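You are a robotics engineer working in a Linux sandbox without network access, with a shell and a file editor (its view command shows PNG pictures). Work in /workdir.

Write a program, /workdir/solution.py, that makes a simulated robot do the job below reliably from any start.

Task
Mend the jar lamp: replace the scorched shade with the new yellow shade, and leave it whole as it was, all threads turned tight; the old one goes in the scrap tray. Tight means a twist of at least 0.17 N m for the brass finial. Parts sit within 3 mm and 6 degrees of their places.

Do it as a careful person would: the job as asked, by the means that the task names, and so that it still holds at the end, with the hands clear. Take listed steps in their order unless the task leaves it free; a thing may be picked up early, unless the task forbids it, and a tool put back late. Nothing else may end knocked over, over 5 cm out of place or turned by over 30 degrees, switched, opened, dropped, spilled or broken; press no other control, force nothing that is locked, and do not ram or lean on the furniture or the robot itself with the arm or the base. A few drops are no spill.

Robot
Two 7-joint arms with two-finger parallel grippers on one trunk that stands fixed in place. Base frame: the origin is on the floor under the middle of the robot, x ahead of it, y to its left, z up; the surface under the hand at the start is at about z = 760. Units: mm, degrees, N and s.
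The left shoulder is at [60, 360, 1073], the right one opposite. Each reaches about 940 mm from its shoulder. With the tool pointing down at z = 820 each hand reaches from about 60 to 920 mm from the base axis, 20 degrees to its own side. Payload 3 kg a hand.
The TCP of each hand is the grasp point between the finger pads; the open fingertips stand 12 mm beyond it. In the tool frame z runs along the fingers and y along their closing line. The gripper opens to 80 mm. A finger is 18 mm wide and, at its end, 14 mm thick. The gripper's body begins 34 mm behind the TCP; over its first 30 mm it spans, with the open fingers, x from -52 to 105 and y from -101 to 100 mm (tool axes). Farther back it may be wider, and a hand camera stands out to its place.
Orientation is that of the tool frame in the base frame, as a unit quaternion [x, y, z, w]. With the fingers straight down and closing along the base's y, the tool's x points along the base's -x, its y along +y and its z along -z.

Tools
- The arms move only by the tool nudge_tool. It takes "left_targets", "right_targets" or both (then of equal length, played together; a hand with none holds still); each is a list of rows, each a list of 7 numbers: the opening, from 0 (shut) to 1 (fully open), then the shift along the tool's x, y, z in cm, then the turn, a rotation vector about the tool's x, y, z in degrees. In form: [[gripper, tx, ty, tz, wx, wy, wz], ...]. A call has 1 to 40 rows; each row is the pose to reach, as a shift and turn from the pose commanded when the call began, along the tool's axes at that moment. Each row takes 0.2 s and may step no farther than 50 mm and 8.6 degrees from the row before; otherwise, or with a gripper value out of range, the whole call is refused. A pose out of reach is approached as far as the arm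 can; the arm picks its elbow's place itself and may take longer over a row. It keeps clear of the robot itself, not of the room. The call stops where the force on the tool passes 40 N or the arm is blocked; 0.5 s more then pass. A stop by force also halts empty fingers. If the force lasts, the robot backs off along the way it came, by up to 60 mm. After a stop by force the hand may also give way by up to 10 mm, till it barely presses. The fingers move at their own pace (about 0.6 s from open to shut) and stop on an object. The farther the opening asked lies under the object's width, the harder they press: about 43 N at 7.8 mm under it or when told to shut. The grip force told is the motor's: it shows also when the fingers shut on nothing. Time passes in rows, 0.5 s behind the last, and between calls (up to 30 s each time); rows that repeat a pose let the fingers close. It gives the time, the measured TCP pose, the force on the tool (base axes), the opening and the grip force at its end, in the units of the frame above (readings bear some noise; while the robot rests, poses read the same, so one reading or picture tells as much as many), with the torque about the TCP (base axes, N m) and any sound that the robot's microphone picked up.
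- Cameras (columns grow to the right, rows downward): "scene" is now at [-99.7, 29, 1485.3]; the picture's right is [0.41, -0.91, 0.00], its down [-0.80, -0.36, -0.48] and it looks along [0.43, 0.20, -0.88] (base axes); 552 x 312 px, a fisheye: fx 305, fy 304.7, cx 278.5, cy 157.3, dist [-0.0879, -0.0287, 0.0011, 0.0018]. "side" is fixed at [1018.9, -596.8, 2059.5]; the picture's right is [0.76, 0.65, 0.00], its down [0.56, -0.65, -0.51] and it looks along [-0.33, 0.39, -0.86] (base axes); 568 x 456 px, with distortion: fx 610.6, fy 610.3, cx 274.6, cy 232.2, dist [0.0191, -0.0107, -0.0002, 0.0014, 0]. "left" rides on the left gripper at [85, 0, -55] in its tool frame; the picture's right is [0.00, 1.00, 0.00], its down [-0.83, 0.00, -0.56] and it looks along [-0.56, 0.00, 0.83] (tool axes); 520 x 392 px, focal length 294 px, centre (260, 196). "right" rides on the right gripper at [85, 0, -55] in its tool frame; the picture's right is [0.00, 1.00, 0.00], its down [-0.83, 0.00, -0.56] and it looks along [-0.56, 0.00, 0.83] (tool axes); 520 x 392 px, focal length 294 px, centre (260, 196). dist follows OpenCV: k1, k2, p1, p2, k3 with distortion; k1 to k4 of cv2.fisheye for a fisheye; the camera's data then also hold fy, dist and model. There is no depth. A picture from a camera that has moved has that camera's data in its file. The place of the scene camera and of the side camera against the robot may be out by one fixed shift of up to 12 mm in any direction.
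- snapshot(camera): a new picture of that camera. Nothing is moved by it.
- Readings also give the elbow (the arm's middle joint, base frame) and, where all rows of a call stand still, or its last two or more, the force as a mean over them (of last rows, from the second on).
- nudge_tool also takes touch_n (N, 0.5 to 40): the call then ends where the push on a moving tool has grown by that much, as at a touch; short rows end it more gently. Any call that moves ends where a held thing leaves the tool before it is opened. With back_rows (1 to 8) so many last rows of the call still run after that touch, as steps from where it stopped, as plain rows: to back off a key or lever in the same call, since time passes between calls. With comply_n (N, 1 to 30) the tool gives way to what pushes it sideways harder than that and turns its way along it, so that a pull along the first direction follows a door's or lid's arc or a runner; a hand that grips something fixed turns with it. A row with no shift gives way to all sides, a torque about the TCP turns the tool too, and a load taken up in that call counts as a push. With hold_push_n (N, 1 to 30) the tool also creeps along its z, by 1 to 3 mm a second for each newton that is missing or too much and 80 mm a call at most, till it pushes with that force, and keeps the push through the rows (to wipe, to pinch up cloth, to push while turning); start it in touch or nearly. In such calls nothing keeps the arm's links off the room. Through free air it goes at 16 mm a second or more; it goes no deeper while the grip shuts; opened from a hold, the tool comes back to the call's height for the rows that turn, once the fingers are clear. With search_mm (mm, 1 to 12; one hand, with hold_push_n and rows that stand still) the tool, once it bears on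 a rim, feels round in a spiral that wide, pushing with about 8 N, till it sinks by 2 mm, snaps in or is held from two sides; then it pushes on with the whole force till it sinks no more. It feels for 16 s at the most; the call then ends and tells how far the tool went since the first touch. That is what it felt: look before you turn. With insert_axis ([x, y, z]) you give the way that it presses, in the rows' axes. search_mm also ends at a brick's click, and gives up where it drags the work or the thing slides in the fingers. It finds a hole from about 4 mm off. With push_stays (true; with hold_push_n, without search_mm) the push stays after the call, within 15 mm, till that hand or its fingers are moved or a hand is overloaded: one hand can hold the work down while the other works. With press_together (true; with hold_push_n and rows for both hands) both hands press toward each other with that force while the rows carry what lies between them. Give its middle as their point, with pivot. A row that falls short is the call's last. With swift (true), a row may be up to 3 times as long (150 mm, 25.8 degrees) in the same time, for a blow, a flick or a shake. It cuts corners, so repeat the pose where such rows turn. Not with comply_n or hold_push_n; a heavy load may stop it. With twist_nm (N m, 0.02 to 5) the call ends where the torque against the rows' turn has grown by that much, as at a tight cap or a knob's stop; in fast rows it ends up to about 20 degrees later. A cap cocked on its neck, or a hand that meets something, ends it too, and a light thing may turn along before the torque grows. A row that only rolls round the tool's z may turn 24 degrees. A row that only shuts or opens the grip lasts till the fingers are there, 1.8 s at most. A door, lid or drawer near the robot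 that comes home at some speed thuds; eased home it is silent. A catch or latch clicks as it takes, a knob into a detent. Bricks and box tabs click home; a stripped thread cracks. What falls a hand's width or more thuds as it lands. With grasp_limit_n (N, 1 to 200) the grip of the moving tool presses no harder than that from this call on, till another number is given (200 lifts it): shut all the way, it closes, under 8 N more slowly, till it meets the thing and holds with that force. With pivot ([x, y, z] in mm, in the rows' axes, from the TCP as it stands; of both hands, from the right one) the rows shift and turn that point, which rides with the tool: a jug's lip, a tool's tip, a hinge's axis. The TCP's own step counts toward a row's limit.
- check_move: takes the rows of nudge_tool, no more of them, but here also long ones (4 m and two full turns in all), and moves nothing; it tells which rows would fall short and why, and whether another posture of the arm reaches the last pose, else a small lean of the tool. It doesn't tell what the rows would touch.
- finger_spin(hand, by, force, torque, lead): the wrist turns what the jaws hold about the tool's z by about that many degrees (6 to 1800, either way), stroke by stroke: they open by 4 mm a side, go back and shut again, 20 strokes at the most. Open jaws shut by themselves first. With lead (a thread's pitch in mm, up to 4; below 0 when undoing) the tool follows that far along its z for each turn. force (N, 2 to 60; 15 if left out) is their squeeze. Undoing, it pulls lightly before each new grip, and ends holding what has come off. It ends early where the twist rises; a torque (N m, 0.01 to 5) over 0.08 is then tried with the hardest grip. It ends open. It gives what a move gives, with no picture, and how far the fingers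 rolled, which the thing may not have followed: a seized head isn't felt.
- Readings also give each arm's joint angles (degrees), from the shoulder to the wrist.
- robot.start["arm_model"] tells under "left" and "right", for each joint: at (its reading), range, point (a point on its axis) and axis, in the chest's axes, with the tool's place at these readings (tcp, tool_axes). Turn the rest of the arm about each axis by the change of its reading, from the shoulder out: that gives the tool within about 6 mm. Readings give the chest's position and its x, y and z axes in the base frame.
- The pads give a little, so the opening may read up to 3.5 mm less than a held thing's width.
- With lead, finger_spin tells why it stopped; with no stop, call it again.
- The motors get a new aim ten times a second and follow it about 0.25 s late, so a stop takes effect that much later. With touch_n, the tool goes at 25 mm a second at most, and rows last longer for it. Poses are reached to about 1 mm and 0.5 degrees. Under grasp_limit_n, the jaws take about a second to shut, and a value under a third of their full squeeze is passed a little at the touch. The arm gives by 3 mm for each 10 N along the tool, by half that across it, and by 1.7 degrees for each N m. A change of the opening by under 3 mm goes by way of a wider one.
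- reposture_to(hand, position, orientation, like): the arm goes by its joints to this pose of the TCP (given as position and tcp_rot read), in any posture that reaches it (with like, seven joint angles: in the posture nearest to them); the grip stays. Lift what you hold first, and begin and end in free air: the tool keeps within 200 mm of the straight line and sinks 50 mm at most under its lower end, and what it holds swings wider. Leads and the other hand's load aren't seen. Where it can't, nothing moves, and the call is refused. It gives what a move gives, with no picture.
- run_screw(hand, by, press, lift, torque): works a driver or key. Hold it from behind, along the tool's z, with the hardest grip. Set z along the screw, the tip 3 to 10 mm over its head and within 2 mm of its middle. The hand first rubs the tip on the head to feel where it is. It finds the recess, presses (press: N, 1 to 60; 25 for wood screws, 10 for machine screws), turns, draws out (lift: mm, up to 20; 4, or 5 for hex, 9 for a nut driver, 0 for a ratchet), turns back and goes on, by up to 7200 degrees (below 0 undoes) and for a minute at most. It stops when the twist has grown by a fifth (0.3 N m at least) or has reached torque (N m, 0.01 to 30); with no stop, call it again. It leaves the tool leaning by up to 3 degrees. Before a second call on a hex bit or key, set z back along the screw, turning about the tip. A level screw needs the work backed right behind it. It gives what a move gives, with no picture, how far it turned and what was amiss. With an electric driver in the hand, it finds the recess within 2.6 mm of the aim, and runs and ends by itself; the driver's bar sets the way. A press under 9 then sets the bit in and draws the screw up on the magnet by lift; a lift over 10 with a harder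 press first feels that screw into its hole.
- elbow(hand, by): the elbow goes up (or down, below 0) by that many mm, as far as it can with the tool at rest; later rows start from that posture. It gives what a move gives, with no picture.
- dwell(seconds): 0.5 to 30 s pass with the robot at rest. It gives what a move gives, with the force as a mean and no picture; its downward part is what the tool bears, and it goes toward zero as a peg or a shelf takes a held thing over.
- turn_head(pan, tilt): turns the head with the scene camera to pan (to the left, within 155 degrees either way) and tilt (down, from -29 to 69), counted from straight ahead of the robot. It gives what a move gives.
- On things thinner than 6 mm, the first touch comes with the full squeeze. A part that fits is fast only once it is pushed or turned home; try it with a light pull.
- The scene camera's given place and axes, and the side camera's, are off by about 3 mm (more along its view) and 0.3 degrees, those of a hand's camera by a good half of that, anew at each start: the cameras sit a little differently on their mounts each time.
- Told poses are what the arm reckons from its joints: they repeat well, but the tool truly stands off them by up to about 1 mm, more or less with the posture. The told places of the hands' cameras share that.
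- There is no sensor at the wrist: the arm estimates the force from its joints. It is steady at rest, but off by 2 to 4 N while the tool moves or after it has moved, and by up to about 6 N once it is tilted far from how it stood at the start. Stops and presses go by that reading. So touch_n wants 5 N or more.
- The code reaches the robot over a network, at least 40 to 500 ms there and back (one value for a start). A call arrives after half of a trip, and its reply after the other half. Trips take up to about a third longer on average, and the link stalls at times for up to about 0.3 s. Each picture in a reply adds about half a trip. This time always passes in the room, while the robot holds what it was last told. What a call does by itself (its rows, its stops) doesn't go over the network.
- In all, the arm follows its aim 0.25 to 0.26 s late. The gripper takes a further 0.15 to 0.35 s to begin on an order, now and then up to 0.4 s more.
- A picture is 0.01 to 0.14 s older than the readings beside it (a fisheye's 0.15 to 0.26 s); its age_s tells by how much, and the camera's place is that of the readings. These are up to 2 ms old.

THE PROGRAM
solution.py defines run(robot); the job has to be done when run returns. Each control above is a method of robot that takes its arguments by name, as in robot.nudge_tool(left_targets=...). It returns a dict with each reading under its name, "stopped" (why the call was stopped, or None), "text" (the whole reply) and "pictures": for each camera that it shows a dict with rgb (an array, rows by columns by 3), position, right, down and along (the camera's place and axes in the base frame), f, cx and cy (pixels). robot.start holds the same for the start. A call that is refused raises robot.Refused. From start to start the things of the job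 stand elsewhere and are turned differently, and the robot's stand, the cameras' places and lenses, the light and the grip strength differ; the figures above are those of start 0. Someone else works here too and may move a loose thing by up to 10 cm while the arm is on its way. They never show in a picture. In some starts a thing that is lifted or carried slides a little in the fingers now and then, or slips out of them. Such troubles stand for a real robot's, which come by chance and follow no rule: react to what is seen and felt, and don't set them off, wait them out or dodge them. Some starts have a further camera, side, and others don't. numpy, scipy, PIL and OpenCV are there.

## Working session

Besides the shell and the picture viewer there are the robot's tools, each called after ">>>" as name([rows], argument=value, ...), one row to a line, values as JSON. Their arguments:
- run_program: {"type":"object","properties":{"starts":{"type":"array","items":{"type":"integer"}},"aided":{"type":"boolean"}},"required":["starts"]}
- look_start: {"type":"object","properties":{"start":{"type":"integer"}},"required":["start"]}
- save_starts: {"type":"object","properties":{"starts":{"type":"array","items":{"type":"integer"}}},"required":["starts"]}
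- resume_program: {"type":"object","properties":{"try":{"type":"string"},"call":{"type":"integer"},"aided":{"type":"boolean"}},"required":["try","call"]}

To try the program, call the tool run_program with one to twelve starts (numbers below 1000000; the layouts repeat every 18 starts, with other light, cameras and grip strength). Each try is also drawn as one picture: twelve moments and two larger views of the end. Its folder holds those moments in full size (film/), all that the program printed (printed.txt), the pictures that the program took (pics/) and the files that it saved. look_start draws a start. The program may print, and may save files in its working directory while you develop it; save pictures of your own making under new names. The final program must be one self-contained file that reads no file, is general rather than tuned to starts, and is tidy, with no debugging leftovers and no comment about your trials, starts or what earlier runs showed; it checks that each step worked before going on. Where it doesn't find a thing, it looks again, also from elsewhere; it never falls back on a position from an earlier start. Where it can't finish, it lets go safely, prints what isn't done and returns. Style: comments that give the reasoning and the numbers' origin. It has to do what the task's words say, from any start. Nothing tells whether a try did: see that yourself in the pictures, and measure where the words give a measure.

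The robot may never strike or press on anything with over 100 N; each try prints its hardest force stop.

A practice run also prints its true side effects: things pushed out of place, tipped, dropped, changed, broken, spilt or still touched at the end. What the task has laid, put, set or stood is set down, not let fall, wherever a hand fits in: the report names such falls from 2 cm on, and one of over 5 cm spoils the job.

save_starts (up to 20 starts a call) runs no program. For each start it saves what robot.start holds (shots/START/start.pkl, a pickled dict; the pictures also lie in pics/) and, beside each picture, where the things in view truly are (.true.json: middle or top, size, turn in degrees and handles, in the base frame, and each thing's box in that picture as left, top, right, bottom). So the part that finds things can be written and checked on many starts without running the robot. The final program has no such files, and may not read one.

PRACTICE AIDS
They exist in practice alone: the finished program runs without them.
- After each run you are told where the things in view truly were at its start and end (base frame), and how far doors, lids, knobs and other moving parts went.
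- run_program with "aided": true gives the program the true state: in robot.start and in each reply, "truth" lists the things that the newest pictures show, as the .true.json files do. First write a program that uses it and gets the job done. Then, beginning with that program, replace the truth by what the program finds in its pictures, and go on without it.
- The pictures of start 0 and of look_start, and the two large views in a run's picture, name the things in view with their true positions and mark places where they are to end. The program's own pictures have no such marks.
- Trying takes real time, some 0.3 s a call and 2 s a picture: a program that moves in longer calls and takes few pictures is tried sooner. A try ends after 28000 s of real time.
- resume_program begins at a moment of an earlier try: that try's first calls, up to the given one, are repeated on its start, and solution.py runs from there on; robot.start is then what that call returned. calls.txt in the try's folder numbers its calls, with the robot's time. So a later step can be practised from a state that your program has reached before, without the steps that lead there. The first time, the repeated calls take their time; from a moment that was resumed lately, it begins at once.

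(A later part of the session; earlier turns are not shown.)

```bash
cd /workdir && sed -n 1,420p src/d_job.py
```

```text
# ---- The job

TRAVEL = ON_LAMP + 80.0             # TCP height at which fingers and a finial clear the lamp
CARRY = ON_LAMP + 105.0             # ... and at which a shade's lower rim does
SPOKE_GRIP = np.array([45.0, 0.0, -7.0])    # in a shade's frame; a finger's width clear of the rim
SPOKE_OPENING, FINIAL_OPENING, LENGTHWISE_OPENING = 24.0, 40.0, 50.0
HEAD_GRIP = 25.0                    # TCP over the finial's base: the pads cover its flats
HARP_PLAY = 28.0                    # a lifted shade may go this far aside and not touch the harp
APPROACH = 36.0                     # the last look at a loose finial is from this far off
STROKE = 270.0
BACK_OFF = 11.0                     # how far the arm gives under the hardest push used here
TIGHT = 0.17
TWIST_MARGIN = 0.08                 # twice the error of a mean of four readings
STIFF = 0.13                        # a single reading over this is seldom a mere error
GAP_ERROR = 1.7                     # seen at a slant, the hub's play on the stud passes for a gap


@dataclass(eq=False)
class Part:
    name: str
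    pose: Pose = None               # where it was last seen
    dropped: bool = False


class Job:
    def __init__(self, robot):
        readings = dict(robot.start)
        self.hands = [Hand(robot, side, readings) for side in ('left', 'right')]
        self.old, self.new = Part('scorched shade'), Part('yellow shade')
        self.finial = Part('finial')
        self.lamp = None            # the pose of a shade that is seated on it
        self.gap = 0.0              # between hub and finial; None while the finial is off
        self.spoke_yaw = None       # how the old shade's spokes stood
        self.tray = None
        self.table = TableMap()

    # -- Getting about

    def park(self, hand):
        home = upright([420, 400 * hand.outward, 1200])
        if np.linalg.norm(hand.pose.p - home.p) > 20:
            hand.rise(TRAVEL)
            hand.go(home)

    def travel(self, hand, goal, pace=40.0):
        """Over everything to the goal, with the other hand out of the way."""
        self.park(next(other for other in self.hands if other is not hand))
        level = CARRY if hand.load in (self.old, self.new) else TRAVEL
        if apart(hand.pose.p, goal.p) > 25:
            hand.rise(level)
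            hand.go(Pose(at_height(goal.p, max(goal.p[2], level)), goal.R), pace)
        hand.rise(min(goal.p[2], level))
        hand.go(goal, pace)

    def nearest_hand(self, p):
        return min(self.hands, key=lambda hand: apart(p, hand.shoulder))

    def lookout(self, p, z, yaw):
        """The hand pose at height z from which the place p is well in sight."""
        # The clear part of the picture is about 25 degrees ahead of straight down.
        ahead = max((z + CAMERA_MOUNT[2] - p[2]) * 0.47 + CAMERA_MOUNT[0], 0)
        return upright(at_height(p, z) - about_z(yaw) @ [ahead, 0, 0], yaw)

    def look_down(self, hand, p, z, yaw=None):
        if yaw is None:
            yaw = hand.pose.yaw
            if abs(hand.wrist(upright(p, yaw))) > 135:
                yaw = hand.bearing(p)
        while self.clearance(hand.body(self.lookout(p, z, yaw), hand.opening)) < 3:
            z += 10
        self.travel(hand, self.lookout(p, z, yaw))
        return hand.look()

    def overviews(self, rounds=3):
        """Views of the whole table, from other sides each round."""
        for x, y, yaw in ((450, 210, 0), (520, 330, -30), (420, 200, 30))[:rounds]:
            for hand in self.hands:
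                self.travel(hand, upright([x, y * hand.outward, 1270], yaw * hand.outward))
                view = hand.look()
                self.table.add(view)
                yield view

    def standing_things(self, but=None):
        """(place, radius, top) of upright cylinders that hold the lamp and the shades."""
        things = [(self.lamp.p, radius, TABLE + top) for radius, top in LAMP_STEPS]
        for shade in (self.old, self.new):
            if shade is not but:
                lean = np.sin(np.radians(shade.pose.tilt))
                things.append((shade.pose.place(-SHADE_HEIGHT / 2 * UP),
                               SHADE_RADIUS + lean * SHADE_HEIGHT / 2,
                               shade.pose.p[2] + lean * SHADE_RADIUS))
        return things

    def clearance(self, points, but=None):
        """How far the points keep from the things that are known; below 0 also at the table.
        The things count as solid down to the table, so the way straight up is as clear."""
        gaps = [np.maximum(apart(points, p) - radius, points[:, 2] - top)
                for p, radius, top in self.standing_things(but)]
        in_tray = self.tray.inverse().place(points)
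        gaps.append(np.maximum(abs(abs(in_tray[:, :2]).max(1) - TRAY_HALF) - TRAY_WALL,
                               in_tray[:, 2]))
        return np.min(gaps) if points[:, 2].min() > TABLE + 2 else -1.0

    def free_spot(self, part, hands, near, avoid=()):
        """A bare place on the table for the part, which those hands reach."""
        cells, room = self.table.cells.reshape(-1, 3), self.table.room().ravel()
        from_tray = abs(self.tray.inverse().place(cells)[:, :2]).max(1) - TRAY_HALF
        # Shades stand, or are yet to stand, on the lamp and in the tray.
        shades = [shade.pose.p for shade in (self.old, self.new) if shade is not part]
        from_tall = np.min([apart(cells, p) for p in (*shades, self.lamp.p, self.tray.p)], 0)
        from_tall -= SHADE_RADIUS
        room = np.min([room, from_tray, *(apart(cells, p) - 30 for p in avoid)], 0)
        if part is self.finial:     # the gripper comes down beside it, lower than a shade is tall
            room, needed = np.minimum(room, from_tall - 50), 25
        else:
            room = np.min([room, from_tall, apart(cells, self.finial.pose.p) - 80], 0)
            needed = SHADE_RADIUS + 5
        merit = np.minimum(room, needed + 60) - 0.05 * apart(cells, near)
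        # Better not to carry it over the tray or a shade, out of which it couldn't be fetched.
        way = np.linspace(near, cells, 8)
        for p, radius in ((self.tray.p, TRAY_HALF + 30), (self.new.pose.p, SHADE_RADIUS + 20)):
            merit -= 20 * (apart(way, p).min(0) < radius)
        for hand in hands:
            room[apart(cells, hand.shoulder) > 750] = 0
        if room.max() < needed:
            raise Setback(f'there is no room on the table for the {part.name}')
        return cells[np.where(room < needed, -np.inf, merit).argmax()]

    # -- Finding things

    def survey(self):
        on_lamp, on_table, trays = [], [], []
        for count, view in enumerate(self.overviews(), 1):
            on_lamp += find_shades(view, ON_LAMP, partial(shade_outline, on_lamp=True, gap=0))
            on_table += [(evidence + wall_yellowness(view, pose), pose)
                         for evidence, pose in sure(find_shades(view, ON_TABLE, shade_outline))]
            trays += find_tray(view)
            if count % 2 == 0 and sure(on_lamp) and sure(on_table) and sure(trays):
                self.lamp = self.old.pose = sure(on_lamp)[0][1]
                self.new.pose, self.tray = sure(on_table)[0][1], sure(trays)[0][1]
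                self.finial.pose, self.spoke_yaw = self.lamp.shifted(HUB_TOP * UP), self.lamp.yaw
                return
        raise Setback('the lamp, the yellow shade and the tray were not all in sight')

    def is_seated(self, shade):
        return (apart(shade.pose.p, self.lamp.p) < 3 and abs(shade.pose.p[2] - ON_LAMP) < 3
                and shade.pose.tilt < 4)

    def shape_at(self, z):
        if z > ON_LAMP - 10:
            return partial(shade_outline, on_lamp=True, gap=self.gap)
        return shade_outline

    def spot_shade(self, view, shade):
        """Looks for the shade in the view: first where it was, then wherever it can stand."""
        def searches():
            unmoved = [settle_shade(view, shade.pose, self.shape_at(shade.pose.p[2]))]
            yield unmoved + (find_fallen_shades(view) if shade.dropped else [])
            for z in sorted((ON_LAMP, ON_TABLE), key=lambda z: abs(z - shade.pose.p[2])):
                yield find_shades(view, z, self.shape_at(z))

        other = self.new if shade is self.old else self.old
        for found in searches():
            for _, pose in sure(found):
                if apart(pose.p, other.pose.p) > 110:       # two shades can't stand closer
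                    # The spokes are alike; the frame's x stays on the one that it was on.
                    pose @= upright(0 * UP, 120 * round((shade.pose.yaw - pose.yaw) / 120))
                    shade.pose = upright(pose.p, pose.yaw) if pose.tilt < 2 else pose
                    return True
        return False

    def search_shade(self, hand, shade):
        views = chain((self.look_down(hand, shade.pose.p, z) for z in (1120,)), self.overviews())
        if not any(self.spot_shade(view, shade) for view in views):
            raise Setback(f'the {shade.name} is nowhere in sight')

    def calibrate(self, hand, shade):
        """Three looks all round a shade that stands at a known height."""
        true_z = min((ON_LAMP, ON_TABLE, IN_TRAY), key=lambda z: abs(z - shade.pose.p[2]))
        if true_z != ON_LAMP:
            true_z = IN_TRAY if self.is_in_tray(shade.pose.p, 0) else ON_TABLE
        place, first = hand.pose.p, 120 * np.sign(hand.wrist(hand.pose) or 1)
        poses, sightings = [], []
        for wrist in (first, 0, -first):
            hand.go(hand.above(place, wrist))
            view = hand.look()
            evidence, pose = settle_shade(view, upright(shade.pose.p, shade.pose.yaw),
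                                          self.shape_at(true_z), LEVEL)
            if evidence < SURE:
                raise Setback(f'the {shade.name} is no longer where it was')
            poses.append(hand.pose)
            sightings.append(pose.p)
        shade.pose = upright(hand.correct_mount(poses, sightings, true_z), pose.yaw)

    def inspect(self, hand, shade):
        """Fixes the shade's pose from close above it."""
        for _ in range(4):
            expected = shade.pose
            view = self.look_down(hand, expected.p, expected.p[2] + 60)
            if not self.spot_shade(view, shade):
                self.search_shade(hand, shade)
            elif np.linalg.norm(shade.pose.p - expected.p) < 25:
                if not hand.calibrated and shade.pose.tilt < 2:
                    self.calibrate(hand, shade)
                    view = hand.look()
                if shade.pose.tilt < 2 and abs(shade.pose.p[2] - ON_LAMP) < 3:
                    self.lamp = upright(shade.pose.p, shade.pose.yaw)
                    self.see_stud(view)
                return
        raise Setback(f'the {shade.name} could not be seen from close by')

    def is_in_tray(self, p, radius):
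        return abs(self.tray.inverse().place(p)[:2]).max() < TRAY_HALF - TRAY_WALL - radius

    def inspect_tray(self):
        hand = self.nearest_hand(self.tray.p)
        views = chain((self.look_down(hand, self.tray.p, z) for z in (1080,)), self.overviews())
        for view in views:
            found = sure(find_tray(view))
            if found:
                self.tray = found[0][1]
                return
        raise Setback('the tray is nowhere in sight')

    def inspect_bare_lamp(self, hand):
        for z in (SADDLE + 90, SADDLE + 170):
            view = self.look_down(hand, self.lamp.p, z)
            guess = upright(at_height(self.lamp.p, SADDLE))
            found = sure([settle_saddle(view, guess, 10)]) or sure(find_saddle(view))
            if found:
                self.lamp = upright(at_height(found[0][1].p, ON_LAMP), self.lamp.yaw)
                return
        raise Setback("the lamp's bare stud is not in sight")

    def finials_in(self, view, floor=TABLE):
        """Poses of what looks like the loose finial in the view, the likeliest first."""
        # The hub of a shade is brass, too, and of the same size.
        hubs = view.project(np.array([self.lamp.p, self.old.pose.p, self.new.pose.p]) + HUB_TOP * UP)
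        return [pose for _, pose in sure(find_finial(view, floor))
                if apart(hubs, view.project(pose.place(20 * UP))).min() > 15]

    def look_for_finial(self, place):
        """A close look at that place, from a side where nothing tall hides it."""
        hand, place = self.nearest_hand(place), at_height(place, TABLE + 15)
        height = SADDLE + STUD_HEIGHT + 20

        def merit(yaw):
            pose = self.lookout(place, height, yaw)
            sight = np.linspace(place, pose.place(CAMERA_MOUNT), 12)[2:]
            return (min(self.clearance(sight), 30) + min(hand.to_spare(pose), 0) / 5
                    - abs(hand.wrist(pose) - hand.wrist(hand.pose)) / 50)

        yaw = max((hand.above(place, wrist).yaw for wrist in range(-135, 136, 15)), key=merit)
        return self.finials_in(self.look_down(hand, place, height, yaw),
                               TABLE + TRAY_FLOOR * self.is_in_tray(place, 0))

    def inspect_finial(self):
        """Looks where it was, then wherever something like it shows, and last around the jar."""
        places = chain([self.finial.pose.p],
                       (pose.p for view in self.overviews() for pose in self.finials_in(view)),
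                       self.lamp.p + circle(70, 0, 4)[0])
        tried = []
        for place in places:
            while all(apart(place, other) > 25 for other in tried):
                tried.append(place)
                found = self.look_for_finial(place)
                if found and apart(found[0].p, place) < 40:
                    self.finial.pose = found[0]
                    return
                place = found[0].p if found else place
        raise Hidden('the finial is nowhere in sight')

    # -- Shades

    def shade_grips(self, shade, hand):
        """(merit, grip in the shade's frame) for every way that this hand can take a spoke.
        A shade that has fallen down over the harp is got at only with the hand leaning outward."""
        for spoke, lean, outside in product((0, 120, 240), {0, 25 * shade.dropped}, (0, 180)):
            grip = Pose(about_z(spoke) @ SPOKE_GRIP,
                        about_z(spoke) @ turn([0, lean, 0]) @ about_z(outside))
            pose = shade.pose @ grip
            lifted = Pose(at_height(pose.p, CARRY), about_z(shade.pose.yaw) @ grip.R)
            clearance = self.clearance(hand.body(pose, SPOKE_OPENING), but=shade)
            if (clearance > 3 and hand.reaches(pose.shifted(20 * UP))
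                    and hand.reaches(lifted, HARP_PLAY)):
                # With the camera over the hub, rather than outside the rim, the hub is in sight.
                yield (min(clearance, 30) + min(hand.to_spare(pose), 40) / 2 - outside / 3
                       - 4 * lean - max(abs(hand.wrist(pose)) - 130, 0)), grip

    def shade_goal(self, hand, grip, top, yaw=None):
        """The best (merit, pose) for a shade with its top there, spokes at yaw if that is given."""
        ways = []
        for angle in range(0, 360, 15):
            goal = upright(top, angle + (yaw or 0))
            pose = goal @ grip
            lifted = Pose(at_height(pose.p, CARRY), pose.R)
            if hand.reaches(pose.shifted(22 * UP)) and hand.reaches(lifted, HARP_PLAY):
                ways.append((min(hand.to_spare(lifted), 20) - abs(hand.wrist(pose)) / 20
                             + 25 * (yaw is not None and angle % 120 == 0), goal))
        return best_first(ways)[0] if ways else None

    def plan_carry(self, shade, top, yaw=None, hands=None):
        """The best (hand, grip, goal) to bring the shade's top there; None if there is none."""
        plans = []
        for hand in hands or self.hands:
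            for merit, grip in self.shade_grips(shade, hand):
                way = self.shade_goal(hand, grip, top, yaw)
                if way:
                    plans.append((merit + way[0], hand, shade.pose @ grip, grip, way[1]))
        plan = self.best_in_reach(plans)
        return plan and (plan[0], *plan[2:])

    def see_held_shade(self, hand):
        """Measures how the shade hangs in the fingers, where it may swing, and gives the view."""
        view, shade = hand.look(), hand.load
        swung = (hand.pose @ Pose(0 * UP, turn([0, a, 0])) @ hand.held for a in range(-24, 25, 8))
        evidence, shade.pose = best_first(settle_shade(view, guess, shade_outline)
                                          for guess in swung)[0]
        if evidence < LIKELY:
            raise Setback(f'the {shade.name} is not in the hand as it should be')
        hand.held = hand.pose.inverse() @ shade.pose
        return view

    def pick_shade(self, hand, shade, grip):
        hand.set_fingers(SPOKE_OPENING)
        self.travel(hand, shade.pose @ grip @ upright(45 * UP))
        expected = shade.pose
        if not self.spot_shade(hand.look(), shade) or apart(shade.pose.p, expected.p) > 6:
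            raise Setback(f'the {shade.name} has been moved')
        hand.go(shade.pose @ grip @ upright(24 * UP))
        if hand.feel_toward(shade.pose @ grip) > 4:
            raise Setback(f'the fingers met something over the {shade.name}')
        hand.set_fingers(0)
        if not 1.2 < hand.width < 8:
            raise Setback(f'the fingers missed the spoke of the {shade.name}')
        hand.take(shade, shade.pose)
        if shade.pose.tilt < 2:
            hand.rise(hand.pose.p[2] + 20, pace=5)      # straight up, until the hub is off the stud
        else:       # along its axis until it is over what it leans on, and then upright
            raised = shade.pose @ upright(50 * UP)
            for pose in (raised, upright(raised.p, raised.yaw)):
                hand.go(pose @ hand.held.inverse(), pace=5)
        hand.rise(CARRY, pace=15)
        self.see_held_shade(hand)

    def release(self, hand, opening):
        hand.load = None
        hand.set_fingers(opening)
        hand.go(hand.pose @ upright(45 * UP), pace=15)

    def lower_shade(self, hand, goal):
        """The last few mm, by feel; lets go only of a shade that is seen to stand at the goal."""
        shade = hand.load
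        hand.feel_toward(goal.shifted(-1 * UP) @ hand.held.inverse(), pace=3)
        self.see_held_shade(hand)
        if abs(shade.pose.p[2] - goal.p[2]) > 3 or shade.pose.tilt > 5:
            raise Setback(f'the {shade.name} did not come down onto its place')
        self.release(hand, SPOKE_OPENING)

    def stand_shade(self, hand, goal):
        self.travel(hand, goal.shifted(55 * UP) @ hand.held.inverse(), pace=25)
        self.see_held_shade(hand)
        self.lower_shade(hand, goal)

    def seat_shade(self, hand, goal):
        """Hub over stud. From 60 mm up, the camera sees the saddle past the hub's edge."""
        self.travel(hand, Pose(at_height(goal.p, CARRY + 5), goal.R) @ hand.held.inverse(), pace=25)
        if hand.feel_toward(goal.shifted(62 * UP) @ hand.held.inverse()) > 8:
            raise Setback('the shade met something on its way over the harp')
        view = self.see_held_shade(hand)
        evidence, saddle = settle_saddle(view, upright(at_height(goal.p, SADDLE)), 8)
        if evidence < LIKELY:
            raise Setback('the stud is not in sight through the shade')
        self.lamp = upright(at_height(saddle.p, ON_LAMP), self.lamp.yaw)
        goal = Pose(self.lamp.p, goal.R)
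        hand.go_exactly(goal.shifted((STUD_HEIGHT + 5) * UP) @ hand.held.inverse())
        self.lower_shade(hand, goal)

    def fetch_shade(self, shade, top, yaw=None):
        """Takes the shade up in a way that lets its top be brought there; gives (hand, goal).
        Where no hand reaches both places, one hands it to the other by way of the table."""
        for _ in range(2):
            plan = self.plan_carry(shade, top, yaw)
            hand = plan[0] if plan else self.nearest_hand(shade.pose.p)
            self.inspect(hand, shade)
            direct = self.plan_carry(shade, top, yaw, [hand])
            if not direct and plan:
                continue
            plan = direct or self.plan_carry(
                shade, at_height(self.free_spot(shade, self.hands, top), ON_TABLE), hands=[hand])
            if not plan:
                break
            self.pick_shade(hand, shade, plan[1])
            if direct:
                return hand, plan[2]
            self.stand_shade(hand, plan[2])
        raise Setback(f'the {shade.name} is out of reach')

    def scrap_old_shade(self):
        self.inspect_tray()
        if self.is_in_tray(self.old.pose.p, 0):
            self.inspect(self.nearest_hand(self.tray.p), self.old)
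        if self.old.dropped or not self.is_scrapped():      # it is to be set down, not let fall
            self.stand_shade(*self.fetch_shade(self.old, at_height(self.tray.p, IN_TRAY)))
            self.inspect(self.nearest_hand(self.tray.p), self.old)
            if not self.is_scrapped():
                raise Setback('the scorched shade does not stand in the tray')

    def is_scrapped(self):
        pose = self.old.pose
        return (self.is_in_tray(pose.p, SHADE_RADIUS - 6) and abs(pose.p[2] - IN_TRAY) < 3
                and pose.tilt < 4)

    def fit_new_shade(self):
        if not self.is_seated(self.new):
            if self.finial.dropped:
                self.rescue_finial()
            plan = self.plan_carry(self.new, self.lamp.p, self.spoke_yaw)
```

```bash
cd /workdir && sed -n 420,800p src/d_job.py; cat src/z_debug.py; cat dev/fault2.py; cat dev/ed.py dev/t27.py dev/t25.py
```

```text
            plan = self.plan_carry(self.new, self.lamp.p, self.spoke_yaw)
            self.inspect_bare_lamp(plan[0] if plan else self.nearest_hand(self.lamp.p))
            hand, goal = self.fetch_shade(self.new, self.lamp.p, self.spoke_yaw)
            self.seat_shade(hand, goal)
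            self.inspect(hand, self.new)
            if not self.is_seated(self.new):
                raise Setback('the yellow shade is not seated on the lamp')

    # -- The finial

    def see_stud(self, view):
        """Notes whether the finial is on the lamp in the view, and how far over the hub."""
        pose, self.gap = find_finial_on_stud(view, self.lamp), None
        if pose:
            self.finial.pose, self.gap = pose, max(pose.p[2] - self.lamp.p[2] - HUB_TOP, 0)

    def watch_lamp(self, hand):
        """A look from where the hand is: the lamp's place and turn, and the finial on it."""
        shade = self.new if self.is_seated(self.new) else self.old
        view = hand.look()
        guess = best_spoke_yaw(view, self.lamp)     # a shade spins freely once the finial is loose
        evidence, pose = settle_shade(view, guess, self.shape_at(ON_LAMP), LEVEL)
        if evidence > LIKELY:
            self.lamp = shade.pose = pose
            self.see_stud(view)
        if evidence < LIKELY or self.gap is None:
            raise Setback('the lamp is not as it was a moment ago')

    def head_grip(self, hand, wrist):
        height = self.lamp.p[2] + HUB_TOP + self.gap + HEAD_GRIP
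        return hand.above(at_height(self.finial.pose.p, height), wrist)

    def grip_head(self, hand, wrist, tare=False):
        """Shuts the fingers on the finial on the lamp, well centred lest they drag the lamp."""
        hand.set_fingers(FINIAL_OPENING)
        if np.linalg.norm(hand.pose.p - self.head_grip(hand, wrist).p) < 6:
            # After a push the arm's aim lies deeper than the hand, and the next move goes there.
            hand.roll(wrist - hand.wrist(hand.pose), after_lift=BACK_OFF)
        else:
            self.travel(hand, self.head_grip(hand, wrist).shifted(30 * UP))
        self.watch_lamp(hand)
        if tare:
            hand.tare()
        goal = self.head_grip(hand, wrist)
        if not hand.reaches(goal, short=4):
            raise GiveUp('the finial is out of reach')
        if hand.pose.p[2] > goal.p[2] + 20 and hand.feel_toward(goal.shifted(5 * UP)) > 4:
            raise Setback('the fingers met something beside the finial')
        hand.go_exactly(goal)
        hand.set_fingers(0)
        if abs(hand.width - HEAD_WIDTH) > 3:
            raise Setback("the fingers are not on the finial's head")

    def loosen(self, hand, angle):
        """The first degrees of a stroke, while the finial may still be tight."""
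        yaw = self.lamp.yaw
        for step in (0, 0, 0, *[angle / 4] * 4):
            hand.bear_down(step)
        hand.ease_off()
        self.watch_lamp(hand)
        if abs(wrap(self.lamp.yaw - yaw, 120)) > angle / 2:
            hand.roll(-wrap(self.lamp.yaw - yaw, 120), pace=4)
            raise Setback('the lamp turned along with the finial')

    def unscrew(self, hand):
        for count in range(20):
            self.grip_head(hand, -STROKE / 2, tare=count == 0)
            # One that has fallen onto the stud is not threaded, and may bind when it is turned.
            if self.finial.dropped and self.comes_off(hand):
                return
            gap, slowly = self.gap, 28 * (count == 0)
            if slowly:
                self.loosen(hand, slowly)
            hand.roll(STROKE - slowly)
            if gap > THREAD_PITCH * THREAD_TURNS - 0.5 and self.comes_off(hand):
                return
        raise Setback('the finial does not come off')

    def comes_off(self, hand):
        """A light pull: on the last of the thread it meets the lamp's weight, about 12 N."""
        hand.rest()
        before = hand.read('force')[2]
        if hand.feel_toward(hand.pose.shifted(14 * UP), pace=2) > 4:
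            return False
        hand.rest()
        if hand.read('force')[2] < before - 8:
            hand.go(hand.pose.shifted(-14 * UP), pace=2)
            return False
        self.gap = None
        hand.take(self.finial, hand.pose @ upright(-HEAD_GRIP * UP))
        return True

    def low_merit(self, hand, pose, opening):
        """The merit of a pose down at the table; None if the hand doesn't fit or reach there."""
        if not hand.reaches(pose):
            return None
        body = np.vstack([hand.body(pose @ upright(back * UP), opening) for back in (0, APPROACH)])
        clearance = self.clearance(body)
        if clearance < 3:
            return None
        return (min(clearance, 30) + min(hand.to_spare(pose), 30) / 3
                + 30 * self.table.is_bare(body[body[:, 2] < TABLE + 40])
                - abs(hand.wrist(pose) - hand.wrist(hand.pose)) / 50)

    def best_in_reach(self, choices):
        """Of (merit, hand, pose, ...) the best that the arm can do, without the merit."""
        for _, hand, pose, *rest in best_first(choices)[:40]:
            if pose.tilt < 5 or hand.can_go(pose):
                return hand, pose, *rest
        return None

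    def see_held_finial(self, hand):
        """Measures how the finial sits in the fingers, and gives the view."""
        view = hand.look()
        self.finial.pose = find_finial_in_hand(view, hand.pose @ hand.held)
        hand.held = hand.pose.inverse() @ self.finial.pose
        return view

    def finial_rests(self, hand, spot):
        """(merit, hand, pose) for the ways to leave the held finial on that spot."""
        for wrist, pitch in product(range(-135, 136, 15), range(-36, 61, 2)):
            attitude = hand.above(spot, wrist).R @ turn([0, pitch, 0]) @ hand.held.R
            lowest = (np.vstack(FINIAL_PIECES) @ attitude[2]).min()
            rest = Pose(spot - at_height(HEAD_GRIP * attitude[:, 2], lowest), attitude)
            if rest.tilt < 15:      # it tips over from 22 degrees on; from less it rocks upright
                worth = 200 - 8 * rest.tilt
            elif abs(rest.tilt - 90) < 6:       # or else lying so that the next grip can right it
                worth = -abs(hand.wrist(upright(spot, heading(-attitude[:, 2])))) / 2 - abs(pitch) / 4
            else:
                continue
            pose = rest @ hand.held.inverse()
            merit = self.low_merit(hand, pose, hand.width + 16)
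            if merit is not None:
                yield worth + merit, hand, pose

    def put_finial_down(self, hand):
        """On a bare spot in reach of the lamp's hand; standing, if the way it is held allows."""
        unfit = []
        for _ in range(5):
            spot = self.free_spot(self.finial, [hand, self.nearest_hand(self.lamp.p)],
                                  hand.pose.p, unfit)
            unfit.append(spot)
            self.travel(hand, hand.above(at_height(spot, ON_LAMP + 30), 0), pace=25)
            view = self.see_held_finial(hand)
            rest = self.best_in_reach(self.finial_rests(hand, spot))
            if rest and view.mean(view.wood | view.dark, spot + square_grid(24, 4)) > 0.8:
                hand.go(rest[1].shifted(170 * UP))
                hand.go(rest[1].shifted(20 * UP), pace=25)
                hand.feel_toward(rest[1].shifted(-8 * UP), pace=3)
                self.finial.pose = hand.pose @ hand.held
                self.release(hand, hand.width + 16)
                return
        raise Setback('no spot was found for the finial')

    def take_finial_off(self):
        hand = self.nearest_hand(self.lamp.p)
        self.inspect(hand, self.old)
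        if self.gap is not None:
            self.unscrew(hand)
            self.put_finial_down(hand)

    def finial_grips(self, hand):
        """(merit, hand, pose, opening) for the ways to take the loose finial."""
        finial = self.finial.pose
        lying = finial.tilt > 45
        # The camera lets the hand lean 34 degrees its way and the block 56 the other way. Taken
        # at the one end and left at the other, a lying finial is stood upright.
        for angle, pitch in product(range(0, 360, 15), (-34, -24, -12, 0, 15, 30, 45)):
            skew = abs(wrap(angle, 180)) * lying
            if lying:
                worth = (100 + 4 * (-pitch - 24) if angle == 0 and pitch < -20
                         else -abs(pitch) / 2 - 2 * abs(wrap(skew, 90)))
            else:
                worth = 200 - 2 * abs(pitch)
            opening = FINIAL_OPENING if skew < 20 else LENGTHWISE_OPENING
            middle = Pose(finial.place((HEAD_GRIP if skew < 20 else 18) * UP),
                          about_z(heading(-finial.R[:, 2]) + angle) @ turn([0, pitch, 0]))
            # The pads are 18 mm wide, so they may be 6 mm off its middle. On a lying finial they
            # stay 5.5 mm short of it, so that the fingertips clear the table.
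            for aside in (0, -6, 6):
                pose = middle @ upright([aside, 0, 5.5 * lying])
                merit = self.low_merit(hand, pose, opening)
                if merit is not None:
                    worth += 60 * (hand is self.nearest_hand(self.lamp.p)) - 3 * abs(aside)
                    yield worth + merit, hand, pose, opening
                    break

    def pick_finial(self):
        """Takes the loose finial up, and gives the hand that holds it."""
        self.inspect_finial()
        way = self.best_in_reach(chain(*map(self.finial_grips, self.hands)))
        if way is None:
            raise Hidden('the finial lies where the fingers cannot get at it')
        (hand, grip, opening), expected = way, self.finial.pose
        hand.set_fingers(opening)
        self.travel(hand, grip @ upright(APPROACH * UP))
        evidence, pose = settle_finial(hand.look(), expected, 7.5)
        if evidence < LIKELY:
            raise Setback('the finial has been moved')
        grip = grip.shifted(pose.place(HEAD_GRIP * UP) - expected.place(HEAD_GRIP * UP))
        hand.go_exactly(grip @ upright(30 * UP))
        if hand.feel_toward(grip) > 4:
            raise Setback('the fingers met something beside the finial')
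        hand.set_fingers(0)
        if hand.width < 12:
            raise Setback('the fingers missed the finial')
        if pose.tilt > 45:      # the pads swing it round, to lie along them or from one to the other
            swing = wrap(grip.yaw - heading(pose.R[:, 2]) + 90 * (hand.width > 30), 180)
            pose = upright(grip.p, swing) @ pose.shifted(-grip.p)
        hand.take(self.finial, pose)
        hand.go(hand.pose @ upright(APPROACH * UP), pace=10)
        return hand

    def fetch_finial(self, hand):
        """Gets the finial into that hand, in line with the fingers."""
        for _ in range(5):
            taker = self.pick_finial()
            if taker is hand and hand.held.tilt < 10:
                return
            self.put_finial_down(taker)
        raise Setback('the finial does not stay standing')

    def rescue_finial(self):
        """A dropped finial may lie so near the jar that a shade would bar the way to it."""
        try:
            self.put_finial_down(self.pick_finial())
        except Hidden:
            self.finial.dropped = False     # it may come to light when the shade is lifted

    def set_finial_on_stud(self, hand):
        """The finial finds the stud from 1 mm off, but the hub shows the stud's place only to
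        within its own play of 2 mm. So the places around the hub's middle are tried as well."""
        def over_hub(gap, aside=0.0):
            yaw = hand.above(self.lamp.p, STROKE / 2).yaw + hand.held.yaw
            return upright(self.lamp.p + (HUB_TOP + gap) * UP + aside, yaw) @ hand.held.inverse()

        self.travel(hand, over_hub(45), pace=25)
        evidence, lamp = settle_shade(self.see_held_finial(hand), self.lamp,
                                      self.shape_at(ON_LAMP), LEVEL)
        if evidence < SURE:
            raise Setback('the lamp is not where it was')
        self.lamp = self.new.pose = lamp
        for aside in (0 * UP, *circle(1.5, 0, 3)[0], *-circle(1.5, 0, 3)[0]):
            hand.go_exactly(over_hub(STUD_HEIGHT + 3, aside))
            hand.feel_toward(over_hub(2, aside), pace=2)
            self.see_stud(hand.look())
            if self.gap is not None and self.gap < THREAD_PITCH * THREAD_TURNS + 3:
                hand.load = None
                return
            self.gap = None
            hand.rise(hand.pose.p[2] + 4)
        raise Setback('the finial missed the stud')

    def bring_finial(self, hand):
        try:
            self.fetch_finial(hand)
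        except Hidden:
            if apart(self.finial.pose.p, self.lamp.p) < 2 * SHADE_RADIUS:    # the shade is in the way
                spot = self.free_spot(self.new, [hand], self.lamp.p)
                self.stand_shade(*self.fetch_shade(self.new, at_height(spot, ON_TABLE)))
                self.finial.dropped = True
            raise
        self.set_finial_on_stud(hand)

    def screw_down(self, hand):
        """Whole strokes, for as long as they cannot bring the finial down onto the hub."""
        for _ in range(12):
            self.grip_head(hand, STROKE / 2)
            if self.gap < THREAD_PITCH * STROKE / 360 + GAP_ERROR:
                return
            hand.roll(-STROKE, hold_push_n=8, twist_nm=0.25)
        self.finial.dropped = True          # so it is taken off and set on afresh
        raise Setback('the finial does not come down')

    def tighten(self, hand):
        """One stroke in small steps, until the twist is twice what is asked. With a weak grip the
        pads slide before that, which shows as the push makes them slide down as well; or else
        the lamp turns along. Gives the twist reached; None if the finial ran free to the end."""
        for _ in range(3):
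            hand.bear_down()
        top, yaw, turned, twists = hand.pose.p[2], self.lamp.yaw, 0, [0.0]
        reached = None
        while reached is None and turned < STROKE:
            before, step = hand.pose.p, 5 if twists[-1] > STIFF else 9
            hand.bear_down(-step)
            turned += step
            twists.append(hand.strain[3])
            if twists[-1] > STIFF or apart(hand.pose.p, before) > 1:
                self.watch_lamp(hand)
            slid = top - hand.pose.p[2] - THREAD_PITCH * turned / 360
            if (np.mean(twists[-4:]) > 2 * TIGHT or slid > 2.5
                    or abs(wrap(self.lamp.yaw - yaw, 120)) > 8):
                reached = np.mean(twists[1:][-4:])
        hand.ease_off()
        return reached

    def fasten_finial(self):
        hand = self.nearest_hand(self.lamp.p)
        self.fit_new_shade()
        self.inspect(hand, self.new)
        if self.gap is None:
            self.bring_finial(hand)
        elif self.finial.dropped:
            self.unscrew(hand)
            self.set_finial_on_stud(hand)
        self.screw_down(hand)
        twists = []
        for count in range(8):
            self.grip_head(hand, STROKE / 2, tare=count == 0 or bool(twists))
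            reached = self.tighten(hand)
            if reached is not None:
                twists.append(reached)
            if len(twists) == 3 or max(twists, default=0) > TIGHT + TWIST_MARGIN:
                break
        self.release(hand, FINIAL_OPENING)
        if max(twists, default=0) < TIGHT:
            raise GiveUp('the finial does not get tight')
        print(f'The finial stood a twist of {max(twists):.2f} N m.')

    # -- The whole

    def check(self):
        self.inspect(self.nearest_hand(self.lamp.p), self.new)
        if not self.is_seated(self.new) or self.gap is None or self.gap > GAP_ERROR + 1:
            raise GiveUp('the lamp is not whole')

    def put_down(self):
        """Leaves both hands empty and open, above everything."""
        for hand in self.hands:
            if hand.load is self.finial:
                self.put_finial_down(hand)
            elif hand.load:
                hand.rise(CARRY)
                spot = at_height(self.free_spot(hand.load, [hand], hand.pose.p), ON_TABLE)
                way = self.shade_goal(hand, hand.held.inverse(), spot)
                self.stand_shade(hand, way[1] if way else upright(spot, hand.load.pose.yaw))
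            else:
                if hand.opening == 0:
                    hand.set_fingers(hand.width + 22)
                hand.rise(TRAVEL, pace=15)

    def persist(self, step, attempts=8):
        for attempt in range(attempts):
            try:
                if attempt:
                    self.put_down()
                return step()
            except Setback as trouble:
                print(f'Setback: {trouble}.')
                last = trouble
        raise GiveUp(last)


def run(robot):
    job = Job(robot)
    steps = [('find the lamp, the yellow shade and the tray', job.survey),
             ('take the finial off', job.take_finial_off),
             ('put the scorched shade in the tray', job.scrap_old_shade),
             ('seat the yellow shade on the lamp', job.fit_new_shade),
             ('screw the finial on tight', job.fasten_finial),
             ('check the lamp', job.check)]
    try:
        while steps:
            job.persist(steps[0][1])
            print(f'Done: {steps.pop(0)[0]}.')
    except GiveUp as reason:
        print(f'Stopped, as {reason}. Not done: {"; ".join(name for name, _ in steps)}.')
    try:
        job.persist(job.put_down, attempts=3)
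        for hand in job.hands:
            job.park(hand)
    except (GiveUp, Setback) as reason:
        print(f'The hands could not be cleared, as {reason}.')


# ======== development hook (not part of the final program)
import pickle as _pk, traceback as _tb, sys as _sys, time as _time
_LOG = open('log.txt', 'w'); _T = {}; _ST = {'n': 0, 't': 0}
def _log(*a):
    _LOG.write(f"[{_ST['t']:6.1f}] " + ' '.join(str(x) for x in a) + '\n'); _LOG.flush()
def _r(v, n=1): return '(' + ','.join(f'{x:.{n}f}' for x in v) + ')'
def _ps(p): return f'{_r(p.p)} yaw {p.yaw:.1f} tilt {p.tilt:.1f}'
def _truth(rep):
    t = rep.get('truth')
    if t:
        _ST['seen'] = [th['name'] for th in (t['things'] if isinstance(t, dict) else t)]
        for th in (t['things'] if isinstance(t, dict) else t):
            if 'centre' in th and 'peg' not in th['name']:
                key = (th['centre'], th.get('yaw'), th.get('tilt'))
                if _T.get(th['name'], {}).get('key') != key:
                    _log('      TRUTH', th['name'], key)
                _T[th['name']] = dict(th, key=key)
class _Robot:
    def __init__(s, r): s._r = r; s.start = r.start; s.Refused = r.Refused; s.calls = 0
    def __getattr__(s, name):
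        f = getattr(s._r, name)
        def g(**kw):
            rep = f(**kw); s.calls += 1
            _ST['t'] = rep.get('time', _ST['t'])
            if name == 'nudge_tool':
                h = 'left' if 'left_targets' in kw else 'right'; _ST['h'] = h
                rows = kw[h + '_targets']; P = Pose(np.array(rep[h + '_position']), Rotation.from_quat(rep[h + '_tcp_rot']).as_matrix() @ FLIP)
                extra = [l for l in rep['text'].split('\n') if l and not l.startswith(('left', 'right', 'chest', 'head', 'time'))]
                _log(f'#{s.calls}', h[0], len(rows), 'rows', _r(rows[-1]), {k: (round(v, 2) if isinstance(v, float) else v) for k, v in kw.items() if 'targets' not in k} or '', '->', _ps(P), 'F', _r(rep[h + '_force']), 'Tz', rep[h + '_torque'][2], 'w', rep[h + '_gripper_width'], rep[h + '_grip_force'], 'j7', rep[h + '_joint angles'][6], extra or '')
            elif name == 'dwell' and kw['seconds'] > 0.6:
                h = _ST['h']; _log(f'#{s.calls} dwell F', _r(rep[h + '_force']), 'T', _r(rep[h + '_torque'], 2))
            elif name == 'snapshot':
                _log(f'#{s.calls} snapshot', kw['camera'], 'view', _ST['n'])
            _truth(rep)
            return rep
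        return g
_look = Hand.look
def _dlook(self):
    v = _look(self)
    _pk.dump({'eye': v.eye, 'hand': tuple(self.pose), 'width': self.width, 'side': self.side, 'truth': dict(_T), 'seen': _ST.get('seen'), 'tag': _ST.get('tag'), 'hands': {k: v for k, v in self.readings.items() if k.endswith(('position', 'tcp_rot', 'width'))}, 'pic': _ST['pic']}, open(f"view_{_ST['n']:03d}.pkl", 'wb'))
    _ST['n'] += 1
    return v
Hand.look = _dlook
_vinit = View.__init__
def _dinit(self, picture, eye, in_the_way): _ST['pic'] = picture; _vinit(self, picture, eye, in_the_way)
View.__init__ = _dinit
def _wrap_fn(name):
    f = globals()[name]
    def g(*a, **k):
        _ST['d'] = _ST.get('d', 0) + 1; t0 = _time.process_time()
        try: out = f(*a, **k)
        finally: _ST['d'] -= 1
        if _ST['d'] == 0:
            if isinstance(out, list): txt = ' | '.join(f'{e:.2f} {_ps(p)}' for e, p in sorted(out, key=lambda q: -q[0])[:3])
            elif isinstance(out, Pose): txt = _ps(out)
            elif isinstance(out, tuple): txt = f'{out[0]:.2f} {_ps(out[1])}'
            else: txt = out
            _log('   ', name, txt, f'({_time.process_time() - t0:.1f}s)')
        return out
    globals()[name] = g
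for _n in [n for n in list(globals()) if n.startswith(('find_', 'settle_')) or n in ('finial_gap', 'rim_yellowness')]: _wrap_fn(_n)
def _wrap_m(cls, name):
    f = getattr(cls, name)
    def g(self, *a, **k):
        _log('>>', name, *[getattr(x, 'side', getattr(x, 'name', '')) for x in a])
        try: out = f(self, *a, **k)
        except (Setback, GiveUp) as e:
            _log('!!', name, type(e).__name__, e); raise
        if name == 'correct_mount': _log('    mount', _r(self.mount - CAMERA_MOUNT, 2))
        if name == 'tare': _log('    idle', _r(self.idle, 2))
        if name == 'tighten': _log('    reached', out)
        if name == 'free_spot': _log('    spot', _r(out))
        if name in ('see_held_shade', 'see_held_finial'): _log('    held', _ps(a[0].held))
        return out
    setattr(cls, name, g)
_wrap_m(Hand, 'correct_mount'); _wrap_m(Hand, 'tare')
for _n, _f in list(vars(Job).items()):
    if callable(_f) and not _n.startswith(('_', 'is_')) and _n not in ('park', 'travel', 'nearest_hand', 'overviews', 'standing_things', 'clearance', 'shape_at', 'shade_grips', 'shade_goal', 'head_grip', 'see_stud', 'lamp_push', 'twist', 'persist', 'look_down', 'plan_carry', 'finial_grips', 'finial_rests', 'best_in_reach', 'lookout', 'low_merit', 'finials_in'):
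        _wrap_m(Job, _n)
_run = run
def run(robot):
    r = _Robot(robot); _truth(robot.start)
    try: _run(r)
    except Exception: _log(_tb.format_exc()); raise
    finally: print('calls', r.calls, 'views', _ST['n'], 't', _ST['t'])

# practice only: drops a shade at chosen places. PLAN(rng) -> {shade name: [(base, distance), ...]}
_pick = Job.pick_shade; _F = {}
def _fpick(self, hand, shade, grip):
    if not _F:
        _F['rng'] = np.random.default_rng(int(np.asarray(hand.robot.start['pictures']['left']['rgb'], int).sum())); _F['plan'] = PLAN(_F['rng'])
    _pick(self, hand, shade, grip)
    if _F['plan'].get(shade.name):
        base, d = _F['plan'][shade.name].pop(0)
        goal = self.tray.p if shade is self.old else _F0[0]
        a = heading(np.array(goal) - self.lamp.p) + _F['rng'].uniform(-25, 25) + 180 * (base == 'tray')
        p = getattr(self, base).p + about_z(a) @ [d, 0, 0]
        pose = upright(at_height(p, CARRY + 7), shade.pose.yaw) @ hand.held.inverse()
        if not hand.reaches(pose): return
        self.travel(hand, pose, pace=25)
        _log('FAULT', shade.name, base, d)
        key = hand.side + '_targets'
        hand.robot.nudge_tool(**{key: [[0.3, 0, 0, 0, 0, 0, 0]]}); hand.robot.dwell(seconds=1.5)
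        hand.robot.nudge_tool(**{key: [[0, 0, 0, 0, 0, 0, 0]]})
        t = _T[shade.name]; print('DROP', shade.name[:3], base, d, '->', 'z', t['key'][0][2], 'tilt', t['tilt'], 'd', round(float(apart(t['key'][0], getattr(self, base).p))))
        hand.rest()
Job.pick_shade = _fpick
_survey = Job.survey
def _fs(self):
    _survey(self); _F0.append(self.new.pose.p)
_F0 = []
Job.survey = _fs

def sub(path, pairs):
    s=open(path).read()
    for a,b in pairs:
        assert s.count(a)==1,(path,a,s.count(a))
        s=s.replace(a,b)
    open(path,'w').write(s)
def between(path,a,b,new):
    s=open(path).read(); i=s.index(a); j=s.index(b,i) if b else len(s); open(path,'w').write(s[:i]+new+s[j:])
A,V,H,J=('/workdir/src/'+n for n in ('a_head.py','b_vision.py','c_arm.py','d_job.py'))
exec(open('/workdir/dev/ld.py').read())
import re
ims=[]
for s,name,cnt in ((11,'scorched shade',4),(5,'yellow shade',4)):
    L=open(f'/workdir/runs/027_start{s}/log.txt').read()
    ns=re.findall(r'view (\d+)',L[L.index('FAULT '+name):])[:cnt]
    for k in map(int,ns):
        v,t=new_view(f'/workdir/runs/027_start{s}/view_{k:03d}.pkl'); c=np.array(t[name]['centre'])
        F=best_first(find_fallen_shades(v)); print(s,k,[f"{e:.2f} d{np.linalg.norm(p.place(-45*UP)-c):.0f} t{p.tilt:.0f}" for e,p in F[:4]])
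        ims.append(cv2.resize(draw(v,[(shade_outline,F[0][1])],2),None,fx=0.36,fy=0.36,interpolation=cv2.INTER_AREA))
cv2.imwrite('/workdir/v/m.png',np.vstack([np.hstack(ims[i:i+4]) for i in (0,4)]))
exec(open('/workdir/dev/ld.py').read())
ims=[]
for s in (1,3,6,7,16):
    for f in sorted(glob.glob(f'/workdir/runs/026_start{s}/view_*.pkl'))[-3:]:
        v,t=new_view(f); T=t['yellow shade' if s==16 else 'scorched shade']; c=np.array(T['centre'])
        t0=time.process_time(); F=sorted(find_fallen_shades(v),key=lambda q:-q[0]); t1=time.process_time()-t0
        lev=sorted(find_shades(v,ON_TABLE,shade_outline)+find_shades(v,ON_LAMP,shade_outline),key=lambda q:-q[0])
        near=[q for q in F if apart(q[1].place(-45*UP),c)<60]; levn=[q for q in lev if apart(q[1].place(-45*UP),c)<60]
        tr=max(find_tray(v),key=lambda q:q[0],default=(0,0))[0]
        print(s,f[-7:-4],'true tilt',T['tilt'],'|',' | '.join(f"{e:.2f} d{np.linalg.norm(p.place(-45*UP)-c):.0f} t{p.tilt:.0f}" for e,p in near[:3]),'|| other',[round(e,2) for e,p in F if apart(p.place(-45*UP),c)>=60][:2],'level',[round(e,2) for e,p in levn[:1]],f'tray {tr:.2f} {t1:.1f}s')
```

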